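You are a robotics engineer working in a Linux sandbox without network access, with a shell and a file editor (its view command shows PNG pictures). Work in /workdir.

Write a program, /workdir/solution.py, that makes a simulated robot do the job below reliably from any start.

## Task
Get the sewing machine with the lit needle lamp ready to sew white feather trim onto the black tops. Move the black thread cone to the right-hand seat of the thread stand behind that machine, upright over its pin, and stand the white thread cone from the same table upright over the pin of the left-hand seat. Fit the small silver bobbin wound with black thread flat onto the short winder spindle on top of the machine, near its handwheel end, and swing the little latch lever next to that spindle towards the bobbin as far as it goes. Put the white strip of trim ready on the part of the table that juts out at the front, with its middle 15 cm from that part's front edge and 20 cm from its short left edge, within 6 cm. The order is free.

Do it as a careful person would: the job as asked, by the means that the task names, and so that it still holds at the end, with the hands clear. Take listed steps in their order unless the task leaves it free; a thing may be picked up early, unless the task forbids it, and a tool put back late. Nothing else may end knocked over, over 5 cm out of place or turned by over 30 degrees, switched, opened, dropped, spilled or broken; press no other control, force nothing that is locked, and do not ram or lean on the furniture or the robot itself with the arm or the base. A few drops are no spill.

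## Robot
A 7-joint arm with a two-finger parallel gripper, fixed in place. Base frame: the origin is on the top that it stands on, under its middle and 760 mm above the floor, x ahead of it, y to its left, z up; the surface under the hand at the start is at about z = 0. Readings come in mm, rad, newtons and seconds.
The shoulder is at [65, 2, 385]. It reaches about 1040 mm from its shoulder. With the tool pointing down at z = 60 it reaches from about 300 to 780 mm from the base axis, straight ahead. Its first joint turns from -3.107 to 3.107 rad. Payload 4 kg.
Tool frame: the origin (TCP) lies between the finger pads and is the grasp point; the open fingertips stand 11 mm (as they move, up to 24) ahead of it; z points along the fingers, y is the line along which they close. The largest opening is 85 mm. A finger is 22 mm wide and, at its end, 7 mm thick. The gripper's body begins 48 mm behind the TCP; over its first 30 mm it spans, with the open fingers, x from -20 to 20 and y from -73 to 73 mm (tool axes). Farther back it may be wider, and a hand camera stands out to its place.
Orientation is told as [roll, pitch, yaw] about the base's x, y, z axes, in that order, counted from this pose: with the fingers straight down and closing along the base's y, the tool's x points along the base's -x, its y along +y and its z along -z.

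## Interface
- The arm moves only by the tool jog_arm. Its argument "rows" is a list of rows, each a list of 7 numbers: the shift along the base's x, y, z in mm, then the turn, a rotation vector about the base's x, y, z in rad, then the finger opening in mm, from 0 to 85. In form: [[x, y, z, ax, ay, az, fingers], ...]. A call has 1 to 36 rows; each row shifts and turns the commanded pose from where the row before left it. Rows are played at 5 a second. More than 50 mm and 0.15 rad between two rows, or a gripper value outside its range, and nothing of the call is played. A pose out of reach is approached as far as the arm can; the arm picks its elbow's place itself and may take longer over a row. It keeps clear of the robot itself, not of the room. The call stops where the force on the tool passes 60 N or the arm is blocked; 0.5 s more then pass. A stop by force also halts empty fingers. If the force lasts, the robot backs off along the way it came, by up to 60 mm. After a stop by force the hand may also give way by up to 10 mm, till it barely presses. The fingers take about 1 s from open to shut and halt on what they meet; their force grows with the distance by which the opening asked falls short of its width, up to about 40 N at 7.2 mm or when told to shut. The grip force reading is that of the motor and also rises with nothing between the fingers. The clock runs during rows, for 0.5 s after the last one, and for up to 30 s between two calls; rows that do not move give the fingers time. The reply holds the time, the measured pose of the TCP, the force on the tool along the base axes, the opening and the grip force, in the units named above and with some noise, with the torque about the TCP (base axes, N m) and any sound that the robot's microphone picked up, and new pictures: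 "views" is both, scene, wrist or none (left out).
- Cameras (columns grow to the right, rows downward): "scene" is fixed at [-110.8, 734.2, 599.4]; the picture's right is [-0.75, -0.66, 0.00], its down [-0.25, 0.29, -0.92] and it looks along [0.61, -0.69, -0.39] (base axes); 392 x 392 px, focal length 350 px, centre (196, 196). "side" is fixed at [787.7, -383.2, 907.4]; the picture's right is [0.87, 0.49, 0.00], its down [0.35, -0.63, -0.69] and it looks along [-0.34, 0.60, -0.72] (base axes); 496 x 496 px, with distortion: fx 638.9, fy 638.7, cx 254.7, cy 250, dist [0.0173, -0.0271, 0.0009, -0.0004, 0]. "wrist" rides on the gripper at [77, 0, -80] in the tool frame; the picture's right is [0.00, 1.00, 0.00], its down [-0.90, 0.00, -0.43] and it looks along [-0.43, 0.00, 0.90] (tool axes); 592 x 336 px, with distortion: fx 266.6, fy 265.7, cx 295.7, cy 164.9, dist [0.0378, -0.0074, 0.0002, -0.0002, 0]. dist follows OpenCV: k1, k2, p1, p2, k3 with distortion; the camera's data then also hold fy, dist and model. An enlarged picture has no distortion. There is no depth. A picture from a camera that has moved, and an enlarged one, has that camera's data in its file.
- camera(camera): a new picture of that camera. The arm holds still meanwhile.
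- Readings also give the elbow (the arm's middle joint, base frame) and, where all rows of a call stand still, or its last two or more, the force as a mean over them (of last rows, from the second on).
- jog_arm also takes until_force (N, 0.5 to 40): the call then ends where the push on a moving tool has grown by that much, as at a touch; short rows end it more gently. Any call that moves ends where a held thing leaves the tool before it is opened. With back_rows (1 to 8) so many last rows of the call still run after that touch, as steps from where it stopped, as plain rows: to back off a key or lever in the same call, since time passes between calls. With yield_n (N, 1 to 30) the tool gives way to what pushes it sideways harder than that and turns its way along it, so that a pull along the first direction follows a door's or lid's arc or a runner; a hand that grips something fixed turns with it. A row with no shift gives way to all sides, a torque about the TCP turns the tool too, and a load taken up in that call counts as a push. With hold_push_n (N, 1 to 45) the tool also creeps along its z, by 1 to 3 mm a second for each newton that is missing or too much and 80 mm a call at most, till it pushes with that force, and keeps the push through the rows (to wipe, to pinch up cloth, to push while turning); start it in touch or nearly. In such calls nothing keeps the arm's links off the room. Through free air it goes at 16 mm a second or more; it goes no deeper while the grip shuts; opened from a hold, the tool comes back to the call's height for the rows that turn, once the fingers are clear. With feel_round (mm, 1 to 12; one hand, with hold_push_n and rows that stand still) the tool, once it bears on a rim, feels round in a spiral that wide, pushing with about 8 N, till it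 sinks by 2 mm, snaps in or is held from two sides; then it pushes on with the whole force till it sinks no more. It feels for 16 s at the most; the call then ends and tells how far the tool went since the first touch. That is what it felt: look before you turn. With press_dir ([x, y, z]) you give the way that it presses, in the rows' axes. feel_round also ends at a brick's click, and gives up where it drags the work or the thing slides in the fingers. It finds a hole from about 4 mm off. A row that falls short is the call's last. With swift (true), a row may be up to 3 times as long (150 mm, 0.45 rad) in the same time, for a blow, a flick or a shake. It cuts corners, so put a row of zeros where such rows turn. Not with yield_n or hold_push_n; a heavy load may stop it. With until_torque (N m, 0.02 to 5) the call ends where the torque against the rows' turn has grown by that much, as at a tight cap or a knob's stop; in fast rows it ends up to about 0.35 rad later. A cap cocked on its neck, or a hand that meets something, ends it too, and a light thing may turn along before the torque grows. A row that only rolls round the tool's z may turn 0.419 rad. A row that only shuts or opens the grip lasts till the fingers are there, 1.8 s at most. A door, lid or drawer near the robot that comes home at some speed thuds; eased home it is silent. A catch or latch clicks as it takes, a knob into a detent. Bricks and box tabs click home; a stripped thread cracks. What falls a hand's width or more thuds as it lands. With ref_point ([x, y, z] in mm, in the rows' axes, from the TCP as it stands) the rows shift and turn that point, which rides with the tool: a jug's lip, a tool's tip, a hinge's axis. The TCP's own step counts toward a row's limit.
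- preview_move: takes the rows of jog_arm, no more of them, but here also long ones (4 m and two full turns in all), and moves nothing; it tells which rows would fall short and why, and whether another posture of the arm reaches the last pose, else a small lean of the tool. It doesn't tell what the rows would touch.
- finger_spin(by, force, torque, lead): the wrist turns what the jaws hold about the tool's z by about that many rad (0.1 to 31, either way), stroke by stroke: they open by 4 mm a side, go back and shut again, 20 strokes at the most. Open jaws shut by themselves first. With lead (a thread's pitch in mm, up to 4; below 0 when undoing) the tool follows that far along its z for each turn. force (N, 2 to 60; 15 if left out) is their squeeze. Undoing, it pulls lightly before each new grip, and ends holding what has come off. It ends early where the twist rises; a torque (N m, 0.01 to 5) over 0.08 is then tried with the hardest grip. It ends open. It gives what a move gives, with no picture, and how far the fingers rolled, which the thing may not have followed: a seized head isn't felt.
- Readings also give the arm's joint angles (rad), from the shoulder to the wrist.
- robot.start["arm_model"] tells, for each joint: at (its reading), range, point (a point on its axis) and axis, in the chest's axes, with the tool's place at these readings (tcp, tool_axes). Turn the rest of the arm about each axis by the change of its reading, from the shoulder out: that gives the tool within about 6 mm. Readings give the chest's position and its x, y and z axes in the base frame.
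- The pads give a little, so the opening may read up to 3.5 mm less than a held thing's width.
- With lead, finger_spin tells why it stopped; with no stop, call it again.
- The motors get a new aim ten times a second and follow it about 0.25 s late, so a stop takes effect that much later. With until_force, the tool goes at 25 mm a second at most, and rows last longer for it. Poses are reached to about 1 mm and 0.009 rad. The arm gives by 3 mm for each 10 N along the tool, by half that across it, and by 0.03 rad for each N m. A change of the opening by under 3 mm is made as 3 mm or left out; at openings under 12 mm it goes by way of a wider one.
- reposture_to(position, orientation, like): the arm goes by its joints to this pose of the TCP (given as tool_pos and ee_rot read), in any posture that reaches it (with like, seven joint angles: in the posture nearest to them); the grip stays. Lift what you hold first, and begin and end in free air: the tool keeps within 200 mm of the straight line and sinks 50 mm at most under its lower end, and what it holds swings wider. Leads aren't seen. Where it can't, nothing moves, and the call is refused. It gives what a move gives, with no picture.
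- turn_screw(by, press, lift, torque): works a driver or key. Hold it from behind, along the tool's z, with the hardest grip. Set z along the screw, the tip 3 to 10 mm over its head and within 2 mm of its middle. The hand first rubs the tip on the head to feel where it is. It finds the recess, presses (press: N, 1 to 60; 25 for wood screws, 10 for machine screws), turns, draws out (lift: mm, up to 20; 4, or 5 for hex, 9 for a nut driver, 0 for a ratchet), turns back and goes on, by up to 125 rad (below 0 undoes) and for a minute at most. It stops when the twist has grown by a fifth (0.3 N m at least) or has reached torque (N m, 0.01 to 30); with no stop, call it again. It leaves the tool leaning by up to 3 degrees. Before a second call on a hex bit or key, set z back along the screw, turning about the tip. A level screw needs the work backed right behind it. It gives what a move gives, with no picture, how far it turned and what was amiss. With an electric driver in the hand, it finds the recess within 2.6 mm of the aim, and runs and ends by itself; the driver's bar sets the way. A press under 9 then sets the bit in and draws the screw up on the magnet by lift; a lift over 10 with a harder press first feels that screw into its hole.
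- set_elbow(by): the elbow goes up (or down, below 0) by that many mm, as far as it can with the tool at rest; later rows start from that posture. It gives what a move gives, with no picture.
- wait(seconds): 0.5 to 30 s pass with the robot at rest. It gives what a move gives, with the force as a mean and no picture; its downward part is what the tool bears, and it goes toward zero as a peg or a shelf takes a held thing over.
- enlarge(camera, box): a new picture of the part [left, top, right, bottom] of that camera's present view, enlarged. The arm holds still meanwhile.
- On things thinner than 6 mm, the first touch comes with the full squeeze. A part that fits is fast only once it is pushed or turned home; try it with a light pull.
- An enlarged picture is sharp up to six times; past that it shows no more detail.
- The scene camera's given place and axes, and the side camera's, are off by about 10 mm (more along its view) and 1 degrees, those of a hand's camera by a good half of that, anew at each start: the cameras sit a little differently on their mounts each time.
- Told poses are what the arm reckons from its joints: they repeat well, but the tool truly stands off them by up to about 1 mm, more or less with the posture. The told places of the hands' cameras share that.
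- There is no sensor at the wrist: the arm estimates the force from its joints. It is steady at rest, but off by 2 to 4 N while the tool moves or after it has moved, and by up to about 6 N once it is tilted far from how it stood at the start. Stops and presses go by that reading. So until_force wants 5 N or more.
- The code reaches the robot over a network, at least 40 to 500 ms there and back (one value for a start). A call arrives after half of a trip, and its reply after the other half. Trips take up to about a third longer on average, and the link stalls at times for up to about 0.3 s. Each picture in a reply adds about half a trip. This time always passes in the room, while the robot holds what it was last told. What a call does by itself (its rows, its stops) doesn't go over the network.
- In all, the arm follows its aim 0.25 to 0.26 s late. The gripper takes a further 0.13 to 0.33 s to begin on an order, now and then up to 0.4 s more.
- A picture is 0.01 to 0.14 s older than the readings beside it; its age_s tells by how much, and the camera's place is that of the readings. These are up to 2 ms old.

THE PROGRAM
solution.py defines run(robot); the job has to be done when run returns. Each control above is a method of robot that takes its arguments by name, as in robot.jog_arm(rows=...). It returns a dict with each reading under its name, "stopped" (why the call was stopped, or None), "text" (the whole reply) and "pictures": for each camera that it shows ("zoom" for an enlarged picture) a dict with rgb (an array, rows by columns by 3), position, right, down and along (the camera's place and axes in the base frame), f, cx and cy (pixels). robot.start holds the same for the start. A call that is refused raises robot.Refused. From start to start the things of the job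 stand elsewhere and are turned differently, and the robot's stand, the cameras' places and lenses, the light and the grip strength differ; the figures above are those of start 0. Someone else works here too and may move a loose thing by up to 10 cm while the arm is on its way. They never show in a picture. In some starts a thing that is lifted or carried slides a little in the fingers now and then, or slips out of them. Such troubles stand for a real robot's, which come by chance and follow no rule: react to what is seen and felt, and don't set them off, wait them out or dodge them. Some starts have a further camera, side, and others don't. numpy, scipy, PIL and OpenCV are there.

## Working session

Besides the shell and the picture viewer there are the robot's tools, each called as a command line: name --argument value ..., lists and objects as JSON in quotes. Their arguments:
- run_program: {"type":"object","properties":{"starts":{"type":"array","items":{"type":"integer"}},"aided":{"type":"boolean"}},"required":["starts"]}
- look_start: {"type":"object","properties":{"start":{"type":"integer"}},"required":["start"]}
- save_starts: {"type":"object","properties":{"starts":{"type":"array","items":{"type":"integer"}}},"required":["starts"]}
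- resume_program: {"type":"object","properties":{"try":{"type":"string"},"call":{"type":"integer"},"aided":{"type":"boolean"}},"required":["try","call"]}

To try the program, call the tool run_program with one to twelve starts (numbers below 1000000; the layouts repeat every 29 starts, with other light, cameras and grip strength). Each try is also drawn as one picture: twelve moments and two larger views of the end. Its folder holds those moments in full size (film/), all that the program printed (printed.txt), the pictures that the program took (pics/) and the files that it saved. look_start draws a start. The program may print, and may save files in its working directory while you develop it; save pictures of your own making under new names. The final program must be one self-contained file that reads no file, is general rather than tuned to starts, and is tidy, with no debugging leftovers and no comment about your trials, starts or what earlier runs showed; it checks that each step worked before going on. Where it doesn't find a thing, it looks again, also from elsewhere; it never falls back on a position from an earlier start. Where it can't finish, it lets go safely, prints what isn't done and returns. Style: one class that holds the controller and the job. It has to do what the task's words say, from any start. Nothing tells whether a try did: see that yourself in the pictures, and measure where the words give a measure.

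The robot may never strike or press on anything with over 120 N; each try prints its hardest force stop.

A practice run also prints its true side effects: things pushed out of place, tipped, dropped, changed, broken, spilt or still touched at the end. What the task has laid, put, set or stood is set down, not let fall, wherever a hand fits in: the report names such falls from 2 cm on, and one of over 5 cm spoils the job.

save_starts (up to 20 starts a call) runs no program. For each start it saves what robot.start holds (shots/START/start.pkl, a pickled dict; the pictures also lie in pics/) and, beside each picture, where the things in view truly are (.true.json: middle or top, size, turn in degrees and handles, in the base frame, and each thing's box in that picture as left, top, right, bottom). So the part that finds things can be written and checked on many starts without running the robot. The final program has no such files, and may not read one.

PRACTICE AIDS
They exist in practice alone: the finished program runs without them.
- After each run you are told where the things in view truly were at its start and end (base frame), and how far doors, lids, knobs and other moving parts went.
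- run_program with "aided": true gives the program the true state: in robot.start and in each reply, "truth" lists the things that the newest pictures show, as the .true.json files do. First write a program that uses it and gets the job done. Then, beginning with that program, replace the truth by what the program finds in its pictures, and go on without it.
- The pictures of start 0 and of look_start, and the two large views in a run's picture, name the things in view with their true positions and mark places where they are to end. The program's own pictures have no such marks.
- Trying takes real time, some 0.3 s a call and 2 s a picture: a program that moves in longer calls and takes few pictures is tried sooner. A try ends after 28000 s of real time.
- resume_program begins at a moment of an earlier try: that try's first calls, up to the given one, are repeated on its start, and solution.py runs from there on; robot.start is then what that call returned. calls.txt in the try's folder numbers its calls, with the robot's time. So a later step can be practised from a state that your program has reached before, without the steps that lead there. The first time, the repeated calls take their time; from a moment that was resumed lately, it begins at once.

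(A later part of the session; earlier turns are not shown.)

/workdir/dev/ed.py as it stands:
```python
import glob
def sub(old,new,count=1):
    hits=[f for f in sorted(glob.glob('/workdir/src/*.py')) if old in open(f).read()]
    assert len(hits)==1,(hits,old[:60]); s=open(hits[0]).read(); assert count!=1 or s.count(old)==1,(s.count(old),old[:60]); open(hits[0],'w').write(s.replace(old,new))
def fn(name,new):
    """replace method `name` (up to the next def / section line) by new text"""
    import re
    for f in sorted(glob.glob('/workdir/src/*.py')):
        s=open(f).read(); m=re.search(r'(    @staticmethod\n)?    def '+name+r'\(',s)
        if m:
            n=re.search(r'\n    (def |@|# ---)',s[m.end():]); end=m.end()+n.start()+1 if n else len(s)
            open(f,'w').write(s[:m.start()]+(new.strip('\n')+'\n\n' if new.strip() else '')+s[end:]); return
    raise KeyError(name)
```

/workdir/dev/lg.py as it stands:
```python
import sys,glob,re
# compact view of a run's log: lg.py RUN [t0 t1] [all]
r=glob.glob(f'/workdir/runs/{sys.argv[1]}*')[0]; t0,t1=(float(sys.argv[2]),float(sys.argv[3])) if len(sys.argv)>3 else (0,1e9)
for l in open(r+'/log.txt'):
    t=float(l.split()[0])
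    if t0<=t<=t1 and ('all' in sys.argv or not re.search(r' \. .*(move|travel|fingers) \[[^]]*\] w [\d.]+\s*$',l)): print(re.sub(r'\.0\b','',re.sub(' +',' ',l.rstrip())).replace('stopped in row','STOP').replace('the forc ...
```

run_program --starts '[2,7,41,6]' --aided true

```text
start 2: the program ran to its end; ended at 282 s after 166 calls; force stops 0; side effects: sewer winder spindle was changed; picture: runs/018_start2/film.png
truly, at the start (base frame, mm): thread cone middle [725.0, 32.0, 318.0], turned -135.0 degrees; thread stand second seat top [583.0, -67.0, 260.0], turned -135.0 degrees; thread cone middle [335.0, 345.0, 58.0], turned -144.0 degrees; thread stand first seat top [725.0, 32.0, 260.0], turned -135.0 degrees; bobbin middle [469.0, 345.0, 5.0], turned 52.0 degrees; winder spindle top [647.0, 272.0, 226.0], turned -135.0 degrees; bobbin winder latch middle [629.0, 248.0, 233.0], turned to 0.0 degrees (shut 0.0, open 26.0); feather trim middle [212.0, 141.0, 1.0], its own corners [[114.0, 222.0, 1.0], [296.0, 46.0, 2.0], [315.0, 70.0, 1.0], [137.0, 241.0, 1.0]], 100% lying open; sewing table front strip top [134.0, 120.0, 0.0], turned -135.0 degrees; power switch middle [561.0, 277.0, 176.0], turned to 14.0 degrees (shut -14.0, open 14.0); winder spindle middle [647.0, 272.0, 225.0], turned to 0.0 degrees (shut 0.0, open 360.0); handwheel middle [547.0, 172.0, 150.0], turned to 0.0 degrees (shut 0.0, open 360.0); needle lamp button middle [585.0, 300.0, 176.0], slid to -0.0 (shut 0.0, open 3.0); sew button middle [606.0, 321.0, 176.0], slid to -0.0 (shut 0.0, open 3.0); stitch length dial middle [582.0, 295.0, 98.0], turned to 0.0 degrees (shut -90.0, open 90.0)
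truly, at the end (base frame, mm): thread cone middle [583.0, -69.0, 318.0], turned -135.0 degrees; thread stand second seat top [583.0, -67.0, 260.0], turned -135.0 degrees; thread cone middle [727.0, 29.0, 318.0], turned -146.0 degrees; thread stand first seat top [725.0, 32.0, 260.0], turned -135.0 degrees; bobbin middle [647.0, 272.0, 231.0], turned 159.0 degrees; winder spindle top [647.0, 272.0, 226.0], turned -135.0 degrees; bobbin winder latch middle [635.0, 251.0, 233.0], turned to 26.0 degrees (shut 0.0, open 26.0); feather trim middle [448.0, 414.0, 1.0], its own corners [[372.0, 313.0, 1.0], [537.0, 503.0, 1.0], [511.0, 520.0, 1.0], [352.0, 336.0, 1.0]], 100% lying open; sewing table front strip top [134.0, 120.0, 0.0], turned -135.0 degrees; sew button middle [606.0, 321.0, 176.0], slid to -0.0 (shut 0.0, open 3.0); needle lamp button middle [585.0, 300.0, 176.0], slid to -0.0 (shut 0.0, open 3.0); winder spindle middle [647.0, 272.0, 225.0], turned to 10.0 degrees (shut 0.0, open 360.0); power switch middle [561.0, 277.0, 176.0], turned to 14.0 degrees (shut -14.0, open 14.0); pre-tension knob middle [760.0, 462.0, 188.0], turned to 90.0 degrees (shut 0.0, open 180.0); stitch length dial middle [582.0, 295.0, 98.0], turned to 0.0 degrees (shut -90.0, open 90.0); handwheel middle [547.0, 172.0, 150.0], turned to 0.0 degrees (shut 0.0, open 360.0)
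truly, parts that move: bobbin winder latch turns from 0 (shut) to 26 (open) degrees: 0 at the start, 0 to 26 on the way, 26 at the end; power switch turns from -14 (shut) to 14 (open) degrees: 14 at the start, 14 to 14 on the way, 14 at the end; winder spindle turns from 0 (shut) to 360 (open) degrees: 0 at the start, -3.8 to 10 on the way, 10 at the end; handwheel turns from 0 (shut) to 360 (open) degrees: 0 at the start, 0 to 0 on the way, 0 at the end; needle lamp button slides from 0 (shut) to 3 (open) mm: -0 at the start, -0 to -0 on the way, -0 at the end; sew button slides from 0 (shut) to 3 (open) mm: -0 at the start, -0 to -0 on the way, -0 at the end; stitch length dial turns from -90 (shut) to 90 (open) degrees: 0 at the start, 0 to 0 on the way, 0 at the end; pre-tension knob turns from 0 (shut) to 180 (open) degrees: 90 at the start, 90 to 90 on the way, 90 at the end
the white cone: it slipped out of the fingers
The machine is ready.
 282.2 mount [-2.2  0.8  7.6] [ 0.3 -0.2 -0. ] winder [647.1 270.9 227.5] seats {'right': [583.1, -68.9, 261.1], 'left': [724.9, 30.1, 260.5]} cpu 5

start 7: the program ran to its end; ended at 285 s after 160 calls; force stops 0; side effects: none; picture: runs/018_start7/film.png
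truly, at the start (base frame, mm): thread cone middle [725.0, 32.0, 318.0], turned -135.0 degrees; thread stand second seat top [583.0, -67.0, 260.0], turned -135.0 degrees; thread cone middle [361.0, 337.0, 58.0], turned 49.0 degrees; thread stand first seat top [725.0, 32.0, 260.0], turned -135.0 degrees; bobbin middle [446.0, 318.0, 5.0], turned -64.0 degrees; winder spindle top [647.0, 272.0, 226.0], turned -135.0 degrees; bobbin winder latch middle [629.0, 248.0, 233.0], turned to 0.0 degrees (shut 0.0, open 26.0); feather trim middle [212.0, 141.0, 1.0], its own corners [[114.0, 222.0, 1.0], [296.0, 46.0, 2.0], [315.0, 70.0, 1.0], [137.0, 241.0, 1.0]], 100% lying open; sewing table front strip top [134.0, 120.0, 0.0], turned -135.0 degrees
truly, at the end (base frame, mm): thread cone middle [582.0, -68.0, 318.0], turned -135.0 degrees; thread stand second seat top [583.0, -67.0, 260.0], turned -135.0 degrees; thread cone middle [727.0, 30.0, 318.0], turned 49.0 degrees; thread stand first seat top [725.0, 32.0, 260.0], turned -135.0 degrees; bobbin middle [646.0, 272.0, 231.0], turned 23.0 degrees; winder spindle top [647.0, 272.0, 226.0], turned -135.0 degrees; bobbin winder latch middle [635.0, 251.0, 233.0], turned to 26.0 degrees (shut 0.0, open 26.0); feather trim middle [439.0, 419.0, 1.0], its own corners [[357.0, 327.0, 1.0], [529.0, 501.0, 1.0], [505.0, 518.0, 1.0], [340.0, 352.0, 1.0]], 100% lying open; sewing table front strip top [134.0, 120.0, 0.0], turned -135.0 degrees; sew button middle [606.0, 321.0, 176.0], slid to -0.0 (shut 0.0, open 3.0); needle lamp button middle [585.0, 300.0, 176.0], slid to -0.0 (shut 0.0, open 3.0); winder spindle middle [647.0, 272.0, 225.0], turned to -15.3 degrees (shut 0.0, open 360.0); power switch middle [561.0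, 277.0, 176.0], turned to 14.0 degrees (shut -14.0, open 14.0); pre-tension knob middle [760.0, 462.0, 188.0], turned to 90.0 degrees (shut 0.0, open 180.0); stitch length dial middle [582.0, 295.0, 98.0], turned to 0.0 degrees (shut -90.0, open 90.0); handwheel middle [547.0, 172.0, 150.0], turned to 0.0 degrees (shut 0.0, open 360.0)
truly, parts that move: bobbin winder latch turns from 0 (shut) to 26 (open) degrees: 0 at the start, 0 to 26 on the way, 26 at the end; power switch turns from -14 (shut) to 14 (open) degrees: 14 at the start, 14 to 14 on the way, 14 at the end; winder spindle turns from 0 (shut) to 360 (open) degrees: 0 at the start, -15.3 to 0 on the way, -15.3 at the end; needle lamp button slides from 0 (shut) to 3 (open) mm: -0 at the start, -0 to -0 on the way, -0 at the end; handwheel turns from 0 (shut) to 360 (open) degrees: 0 at the start, 0 to 0 on the way, 0 at the end; sew button slides from 0 (shut) to 3 (open) mm: -0 at the start, -0 to -0 on the way, -0 at the end; stitch length dial turns from -90 (shut) to 90 (open) degrees: 0 at the start, 0 to 0 on the way, 0 at the end; pre-tension knob turns from 0 (shut) to 180 (open) degrees: 90 at the start, 90 to 90 on the way, 90 at the end
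the latch: not yet as it should be
The machine is ready.
 284.2 mount [2.6 0.7 5. ] [-0.3  0.2 -0.1] winder [647.2 272.  227.3] seats {'right': [582.7, -67.0, 260.9], 'left': [724.8, 31.5, 259.4]} cpu 4

start 41: the program ran to its end; ended at 257 s after 150 calls; force stops 0; side effects: none; picture: runs/018_start41/film.png
truly, at the start (base frame, mm): thread cone middle [689.0, -3.0, 318.0], turned -135.0 degrees; thread stand second seat top [548.0, -102.0, 260.0], turned -135.0 degrees; thread cone middle [242.0, 315.0, 58.0], turned -76.0 degrees; thread stand first seat top [689.0, -3.0, 260.0], turned -135.0 degrees; bobbin middle [356.0, 363.0, 5.0], turned 18.0 degrees; winder spindle top [612.0, 237.0, 226.0], turned -135.0 degrees; bobbin winder latch middle [593.0, 212.0, 233.0], turned to 0.0 degrees (shut 0.0, open 26.0); feather trim middle [177.0, 106.0, 1.0], its own corners [[78.0, 186.0, 1.0], [261.0, 11.0, 2.0], [279.0, 35.0, 1.0], [101.0, 206.0, 1.0]], 100% lying open; sewing table front strip top [99.0, 85.0, 0.0], turned -135.0 degrees; handwheel middle [511.0, 137.0, 150.0], turned to 0.0 degrees (shut 0.0, open 360.0)
truly, at the end (base frame, mm): thread cone middle [548.0, -103.0, 318.0], turned -135.0 degrees; thread stand second seat top [548.0, -102.0, 260.0], turned -135.0 degrees; thread cone middle [691.0, -6.0, 318.0], turned -76.0 degrees; thread stand first seat top [689.0, -3.0, 260.0], turned -135.0 degrees; bobbin middle [611.0, 238.0, 231.0], turned 113.0 degrees; winder spindle top [612.0, 237.0, 226.0], turned -135.0 degrees; bobbin winder latch middle [600.0, 215.0, 233.0], turned to 26.0 degrees (shut 0.0, open 26.0); feather trim middle [177.0, 106.0, 1.0], its own corners [[78.0, 186.0, 1.0], [261.0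, 11.0, 2.0], [279.0, 35.0, 1.0], [101.0, 206.0, 1.0]], 100% lying open; sewing table front strip top [99.0, 85.0, 0.0], turned -135.0 degrees; handwheel middle [511.0, 137.0, 150.0], turned to 0.0 degrees (shut 0.0, open 360.0); power switch middle [525.0, 242.0, 176.0], turned to 14.0 degrees (shut -14.0, open 14.0); needle lamp button middle [550.0, 265.0, 176.0], slid to -0.0 (shut 0.0, open 3.0); winder spindle middle [612.0, 237.0, 225.0], turned to -314.6 degrees (shut 0.0, open 360.0); sew button middle [570.0, 285.0, 176.0], slid to -0.0 (shut 0.0, open 3.0); feather trim middle [331.0, 65.0, 1.0], its own corners [[409.0, 169.0, 1.0], [227.0, -13.0, 1.0], [247.0, -36.0, 1.0], [432.0, 149.0, 1.0]], 100% lying open
truly, parts that move: bobbin winder latch turns from 0 (shut) to 26 (open) degrees: 0 at the start, 0 to 26 on the way, 26 at the end; handwheel turns from 0 (shut) to 360 (open) degrees: 0 at the start, 0 to 0 on the way, 0 at the end; winder spindle turns from 0 (shut) to 360 (open) degrees: 0 at the start, -314.6 to 0 on the way, -314.6 at the end; power switch turns from -14 (shut) to 14 (open) degrees: 14 at the start, 14 to 14 on the way, 14 at the end; needle lamp button slides from 0 (shut) to 3 (open) mm: -0 at the start, -0 to -0 on the way, -0 at the end; sew button slides from 0 (shut) to 3 (open) mm: -0 at the start, -0 to -0 on the way, -0 at the end; stitch length dial turns from -90 (shut) to 90 (open) degrees: 0 at the start, 0 to 0 on the way, 0 at the end; pre-tension knob turns from 0 (shut) to 180 (open) degrees: 90 at the start, 90 to 90 on the way, 90 at the end
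the trim: the hand did not get to [302. 232. 400.] (out of reach)
the trim: the hand did not get to [302. 232. 400.] (out of reach)
the trim: the hand did not get to [302. 232. 400.] (out of reach)
the trim: the hand did not get to [302. 232. 400.] (out of reach)
Not done: the trim.
 256.4 mount [2.3 3.5 2.6] [ 0.2  0.4 -0.2] winder [611.  235.3 226.3] seats {'right': [547.0, -104.6, 259.1], 'left': [688.7, -5.6, 259.4]} cpu 4

start 6: the program ran to its end; ended at 22 s after 12 calls; force stops 0; side effects: none; picture: runs/018_start6/film.png
truly, at the start (base frame, mm): thread cone middle [760.0, 67.0, 318.0], turned -135.0 degrees; thread stand second seat top [619.0, -32.0, 260.0], turned -135.0 degrees; thread cone middle [334.0, 360.0, 58.0], turned 165.0 degrees; thread stand first seat top [760.0, 67.0, 260.0], turned -135.0 degrees; bobbin middle [391.0, 453.0, 5.0], turned -109.0 degrees; winder spindle top [682.0, 308.0, 226.0], turned -135.0 degrees; bobbin winder latch middle [664.0, 283.0, 233.0], turned to 0.0 degrees (shut 0.0, open 26.0); feather trim middle [247.0, 177.0, 1.0], its own corners [[149.0, 257.0, 1.0], [332.0, 82.0, 2.0], [350.0, 106.0, 1.0], [172.0, 276.0, 1.0]], 100% lying open; sewing table front strip top [170.0, 156.0, 0.0], turned -135.0 degrees
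truly, at the end (base frame, mm): thread cone middle [760.0, 67.0, 318.0], turned -135.0 degrees; thread stand second seat top [619.0, -32.0, 260.0], turned -135.0 degrees; thread cone middle [334.0, 360.0, 58.0], turned 165.0 degrees; thread stand first seat top [760.0, 67.0, 260.0], turned -135.0 degrees; bobbin middle [391.0, 453.0, 5.0], turned -109.0 degrees; winder spindle top [682.0, 308.0, 226.0], turned -135.0 degrees; bobbin winder latch middle [664.0, 283.0, 233.0], turned to 0.0 degrees (shut 0.0, open 26.0); feather trim middle [247.0, 177.0, 1.0], its own corners [[149.0, 257.0, 1.0], [332.0, 82.0, 2.0], [350.0, 106.0, 1.0], [172.0, 276.0, 1.0]], 100% lying open; sewing table front strip top [170.0, 156.0, 0.0], turned -135.0 degrees; winder spindle middle [682.0, 308.0, 225.0], turned to 0.0 degrees (shut 0.0, open 360.0); power switch middle [596.0, 312.0, 176.0], turned to 14.0 degrees (shut -14.0, open 14.0); needle lamp button middle [621.0, 335.0, 176.0], slid to -0.0 (shut 0.0, open 3.0); sew button middle [641.0, 356.0, 176.0], slid to -0.0 (shut 0.0, open 3.0); handwheel middle [582.0, 207.0, 150.0], turned to 0.0 degrees (shut 0.0, open 360.0); stitch length dial middle [617.0, 331.0, 98.0], turned to 0.0 degrees (shut -90.0, open 90.0); pre-tension knob middle [796.0, 497.0, 188.0], turned to 90.0 degrees (shut 0.0, open 180.0)
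truly, parts that move: bobbin winder latch turns from 0 (shut) to 26 (open) degrees: 0 at the start, 0 to 0 on the way, 0 at the end; power switch turns from -14 (shut) to 14 (open) degrees: 14 at the start, 14 to 14 on the way, 14 at the end; handwheel turns from 0 (shut) to 360 (open) degrees: 0 at the start, 0 to 0 on the way, 0 at the end; winder spindle turns from 0 (shut) to 360 (open) degrees: 0 at the start, 0 to 0 on the way, 0 at the end; needle lamp button slides from 0 (shut) to 3 (open) mm: -0 at the start, -0 to -0 on the way, -0 at the end; sew button slides from 0 (shut) to 3 (open) mm: -0 at the start, -0 to -0 on the way, -0 at the end; stitch length dial turns from -90 (shut) to 90 (open) degrees: 0 at the start, 0 to 0 on the way, 0 at the end; pre-tension knob turns from 0 (shut) to 180 (open) degrees: 90 at the start, 90 to 90 on the way, 90 at the end
finding the winder: the hand did not get to [608. 346. 470.] (out of reach)
finding the winder: the hand did not get to [608. 346. 470.] (out of reach)
Nothing is done: the winder was not found.
  21.9 mount [0. 0. 0.] [0. 0. 0.] winder None seats {} cpu 0
```

```bash
cd /workdir
python dev/lg.py 018_start2 85 250 | grep -v PIC | cut -c1-190
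```

```text
 86.8 = cones_in [{'tube': [334.45, 343.72, 112.75], 'colour': 'white'}]
 92.1 = cones_in [{'tube': [334.47, 344.64, 112.99], 'colour': 'white'}]
 94.1 . pick_cone move [333.4, 345.6, 153] w 81.9 [('thread', [335, 345, 58], 0)]
 98 . pick_cone touch [335, 344.3, 79.1] w 81.9 [('thread', [335, 345, 58], 0)]
 100.2 . grasp fingers [334.8, 343.7, 79.8] w 55.5 [('thread', [334, 344, 58], 0)]
 102 . seat_cone move [335.3, 343.8, 216] w 8.4 STOP 5: the held thing left the tool; the commanded pose is
 105.9 . _run_code clear_hand [336.3, 343.3, 295.8] w 20.1
 114.4 = cones_in []
 114.4 = seat_in [724.85, 30.12, 260.46]
 121.8 = cones_in [{'tube': [329.84, 342.19, 113.52], 'colour': 'white'}]
 123.1 . pick_cone move [329.6, 342.3, 151.7] w 82.5 [('thread', [331, 342, 58], 0)]
 127 . pick_cone touch [329.5, 342.8, 80.3] w 82.5 [('thread', [331, 342, 58], 0)]
 129.1 . grasp fingers [329.5, 343.1, 80.6] w 55.2 [('thread', [331, 342, 58], 0)]
 132.2 . seat_cone move [329.3, 341.9, 432.3] w 55.2 [('thread', [331, 341, 409], 0)]
 135.4 . seat_cone move [654.5, 100.6, 431.3] w 55.2 [('thread', [656, 100, 408], 0)]
 137.4 . seat_cone move [724.8, 30.1, 432.4] w 55.2 [('thread', [726, 29, 409], 0)]
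 138.4 . seat_cone move [725.5, 29.6, 420.3] w 55.2 [('thread', [727, 29, 397], 0)]
 143.3 . seat_cone touch [725.4, 29.6, 346.9] w 54 STOP 22: force [('thread', [727, 29, 318], 0)]
 144.9 . release fingers [725.4, 29.5, 346.8] w 78 [('thread', [727, 29, 318], 0)]
 146.2 . seat_cone move [724.8, 29.7, 409.3] w 78 [('thread', [727, 29, 318], 0)]
 148.6 = cones_in [{'tube': [725.55, 28.32, 372.51], 'colour': 'white'}]
 152.3 = dark_spots_in [[469.56, 342.92, 9], [457.66, 342.01, 9], [596.5, 541.09, 9], [573.96, 256.31, 9], [515.41, 246.6, 9], [440.1, 199.02, 9], [510.11, 226.54, 9], [604.69, 319.7, 9], [5
 152.3 = bobbin_in [474.3, 341.24, -8.14]
 157.1 . travel move [467.2, 346.6, 80.9] w 36.9 [('bobbin', [469, 345, 5], 0)]
 157.9 . pick_bobbin move [466.9, 346.4, 83.3] w 36.9 [('bobbin', [469, 345, 5], 0)]
 157.9 = bobbin_in [470.22, 343.65, 10.01]
 159.2 . pick_bobbin move [467, 346.4, 40.2] w 36.9 [('bobbin', [469, 345, 5], 0)]
 159.2 = bobbin_in [469.95, 344.17, 11.03]
 160.3 . pick_bobbin move [466, 348.3, 37.9] w 36.9 [('bobbin', [469, 345, 5], 0)]
 163 . pick_bobbin touch [468.2, 347.8, 25.9] w 26.7 STOP 10: force [('bobbin', [469, 345, 5], 0)]
 163.8 . pick_bobbin move [467.4, 347.2, 26.3] w 35.7 [('bobbin', [469, 345, 5], 0)]
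 165.5 . grasp fingers [467.4, 347.2, 26.4] w 20.7 [('bobbin', [469, 345, 5], 0)]
 166.3 . fit_bobbin move [467.2, 346.9, 51.5] w 20.7 [('bobbin', [469, 345, 29], 0)]
 168.2 . fit_bobbin move [402.5, 386.3, 52.6] w 20.7 [('bobbin', [404, 384, 31], 1)]
 171.4 . fit_bobbin move [302.1, 285.6, 52.3] w 20.7 [('bobbin', [300, 283, 30], 0)]
 176.3 . fit_bobbin move [302, 285.3, 52.2] w 20.7 [('bobbin', [301, 288, 30], 0)]
 179.7 . fit_bobbin move [300.9, 286.6, 316.7] w 20.7 [('bobbin', [301, 290, 295], 0)]
 182.7 . fit_bobbin move [644.2, 267.8, 315.4] w 20.7 [('bobbin', [647, 270, 293], 0)]
 184.3 . fit_bobbin move [644.9, 268.6, 277.8] w 20.7 [('bobbin', [647, 271, 256], 0)]
 184.3 = bobbin_in [647.18, 269.86, 262.15]
 184.3 = bobbin_in_hand [2.64, -0.76, 24.63]
 185.4 . fit_bobbin move [644.1, 269, 270.3] w 20.7 [('bobbin', [646, 271, 248], 0)]
 187.6 . fit_bobbin touch [645.2, 269.5, 262.9] w 20.7 STOP 7: forcee [('bobbin', [647, 272, 241], 0)]
 195.8 . _run_code fit_bobbin [643.9, 268.1, 251.6] w 19.5 STOP 5: it sank and bears again, or is held from two sides; [('bobbin', [647, 272, 231], 0)]
 197.3 . release fingers [643.9, 268.1, 251.6] w 31.5 [('bobbin', [647, 272, 231], 0)]
 198.4 . fit_bobbin move [643.7, 267.5, 301.5] w 31.5 [('bobbin', [647, 272, 231], 0)]
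 199.2 . travel move [651.6, 275.2, 309.1] w 31.5 [('bobbin', [647, 272, 231], 0)]
 199.2 = bobbin_is_fitted True
 200.9 . find_latch travel [651.5, 275.6, 340.1] w 85.2 [('bobbin', [647, 272, 231], 0)]
 206.6 . travel move [620.2, 269.2, 320.3] w 85.2 [('bobbin', [647, 272, 231], 0)]
 206.6 = latch_in [[613.04, 262.99, 238.5], [-0.69, 0.72, 0]]
 209.6 . swing_latch fingers [620.2, 269, 320.4] w 0 [('bobbin', [647, 272, 231], 0)]
 215.1 . swing_latch travel [602, 241.7, 340.1] w 0 [('bobbin', [647, 272, 231], 0)]
 216 . travel move [602, 242.6, 305.5] w 0 [('bobbin', [647, 272, 231], 0)]
 219.8 . swing_latch touch [601.4, 243, 260.5] w 0 [('bobbin', [647, 272, 231], 0)]
 224.3 . swing_latch touch [615.4, 251.8, 260.3] w 0 STOP 19: force click [('bobbin', [647, 272, 231], 0)]
 225.1 . swing_latch move [611.6, 248.6, 259.9] w 0 [('bobbin', [647, 272, 231], 0)]
 226.2 . swing_latch move [611.4, 247.9, 310.7] w 0 [('bobbin', [647, 272, 231], 0)]
 231.8 . travel move [621, 270.1, 319] w 85.2 [('bobbin', [647, 272, 231], 0)]
 231.8 = latch_in [[623.42, 269.21, 238.5], [-0.39, 0.92, 0]]
 240.3 = trim_in {'middle': [209.12, 137.43, 0], 'yaw': 135.93, 'ends': [[299.62, 58.74, 0], [126.14, 226.01, 0]], 'length': 251.88, 'whiteness': 1.3}
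 249.6 . lay_trim move [215.2, 143.7, 39.2] w 30 [('feathe', [212, 141, 1], None)]
```

```bash
cd /workdir; python dev/lg.py 018_start7 150 245 | grep -v 'PIC' | cut -c1-190; tail -5 runs/018_start41/log.txt | cut -c1-150; grep -v '^$' runs/018_start2/printed.txt | cut -c1-200
```

```text
 153.1 . fit_bobbin move [286.9, 285.5, 52.1] w 19.2 [('bobbin', [287, 288, 30], 1)]
 156.4 . fit_bobbin move [286.7, 286.7, 317.2] w 19.2 [('bobbin', [287, 289, 295], 1)]
 158.8 . fit_bobbin move [644.2, 269, 313.6] w 19.2 [('bobbin', [646, 271, 291], 0)]
 159.8 . fit_bobbin move [644.3, 269.5, 280.3] w 19.2 [('bobbin', [646, 271, 258], 1)]
 159.8 = bobbin_in [645.96, 271.18, 261.83]
 159.8 = bobbin_in_hand [3.55, -0.14, 27.34]
 161.8 . fit_bobbin move [645.6, 268.7, 271.5] w 19.2 [('bobbin', [647, 270, 249], 0)]
 164.1 . fit_bobbin touch [645.4, 270, 263.8] w 19.2 STOP 8: forcee [('bobbin', [647, 272, 242], 1)]
 167.4 . _run_code fit_bobbin [644.9, 270.3, 252.9] w 19.2 STOP 5: it sank and bears again, or is held from two sides; [('bobbin', [646, 272, 231], 0)]
 168.9 . release fingers [644.9, 270.4, 252.8] w 31.7 [('bobbin', [646, 272, 231], 0)]
 170 . fit_bobbin move [644.6, 270.5, 302.4] w 31.7 [('bobbin', [646, 272, 231], 0)]
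 171.1 . travel move [651.2, 276.2, 308.6] w 31.7 [('bobbin', [646, 272, 231], 0)]
 171.1 = bobbin_is_fitted True
 173.2 . find_latch travel [651.6, 275.7, 340.3] w 85.2 [('bobbin', [646, 272, 231], 0)]
 179.2 . travel move [621.3, 269.4, 320.5] w 85.2 [('bobbin', [646, 272, 231], 0)]
 179.2 = latch_in [[612.65, 264.19, 238.34], [-0.69, 0.72, 0]]
 182.1 . swing_latch fingers [621.3, 269.6, 320.2] w 0 [('bobbin', [646, 272, 231], 0)]
 187.9 . swing_latch travel [603, 243.3, 340.2] w 0 [('bobbin', [646, 272, 231], 0)]
 188.8 . travel move [601.1, 243.4, 305.8] w 0 [('bobbin', [646, 272, 231], 0)]
 192.7 . swing_latch touch [600.6, 243.8, 260.1] w 0 [('bobbin', [646, 272, 231], 0)]
 197.4 . swing_latch touch [624.2, 259.2, 263.3] w 0 click [('bobbin', [646, 272, 231], 0)]
 198.3 . swing_latch move [621.9, 256.6, 262.8] w 0 [('bobbin', [646, 272, 231], 0)]
 199.5 . swing_latch move [620.3, 255.9, 309.9] w 0 [('bobbin', [646, 272, 231], 0)]
 200.9 . find_latch travel [620.1, 256, 340.2] w 71.3 [('bobbin', [646, 272, 231], 0)]
 206.5 . travel move [620.5, 270.3, 320.5] w 85.2 [('bobbin', [646, 272, 231], 0)]
 206.5 = latch_in [[623.56, 270.88, 238.34], [-0.39, 0.92, 0]]
 209.5 . swing_latch fingers [620.1, 270.4, 320.5] w 0 [('bobbin', [646, 272, 231], 0)]
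 215.8 . swing_latch travel [607, 255.9, 339.5] w 0 [('bobbin', [646, 272, 231], 0)]
 216.7 . travel move [606.5, 255.8, 304.7] w 0 [('bobbin', [646, 272, 231], 0)]
 220.4 . swing_latch touch [606.3, 255.6, 259.9] w 0 [('bobbin', [646, 272, 231], 0)]
 223.8 . swing_latch touch [613.6, 257.5, 259.7] w 0 STOP 13: force [('bobbin', [646, 272, 231], 0)]
 224.7 . swing_latch move [607.5, 255.8, 260] w 0 [('bobbin', [646, 272, 231], 0)]
 226.1 . swing_latch move [607.5, 255.9, 310.4] w 0 [('bobbin', [646, 272, 231], 0)]
 233.1 . travel move [621.7, 270.2, 318.7] w 85.2 [('bobbin', [646, 272, 231], 0)]
 233.1 = latch_in [[623.06, 270.88, 238.34], [-0.39, 0.92, 0]]
 241.8 = trim_in {'middle': [208.4, 140.01, 0], 'yaw': 135.97, 'ends': [[297.43, 62.48, 0], [124.19, 228.12, 0]], 'length': 250.5, 'whiteness': 1.3}
 252.7   . travel move [233.9, 166.5, 399.5] w 85.2   
 254.5   . clear_hand fingers [233.9, 166.5, 398.5] w 85.2   
 255.4   . _run_code clear_hand [232.2, 166.6, 408.0] w 85.2   
 256.4   . clear_hand fingers [232.3, 166.6, 407.8] w 85.2   
 256.4 mount [2.3 3.5 2.6] [ 0.2  0.4 -0.2] winder [611.  235.3 226.3] seats {'right': [547.0, -104.6, 259.1], 'left': [688.7, -5.6, 259.4]}
the white cone: it slipped out of the fingers
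The machine is ready.
 282.2 mount [-2.2  0.8  7.6] [ 0.3 -0.2 -0. ] winder [647.1 270.9 227.5] seats {'right': [583.1, -68.9, 261.1], 'left': [724.9, 30.1, 260.5]} cpu 5
```

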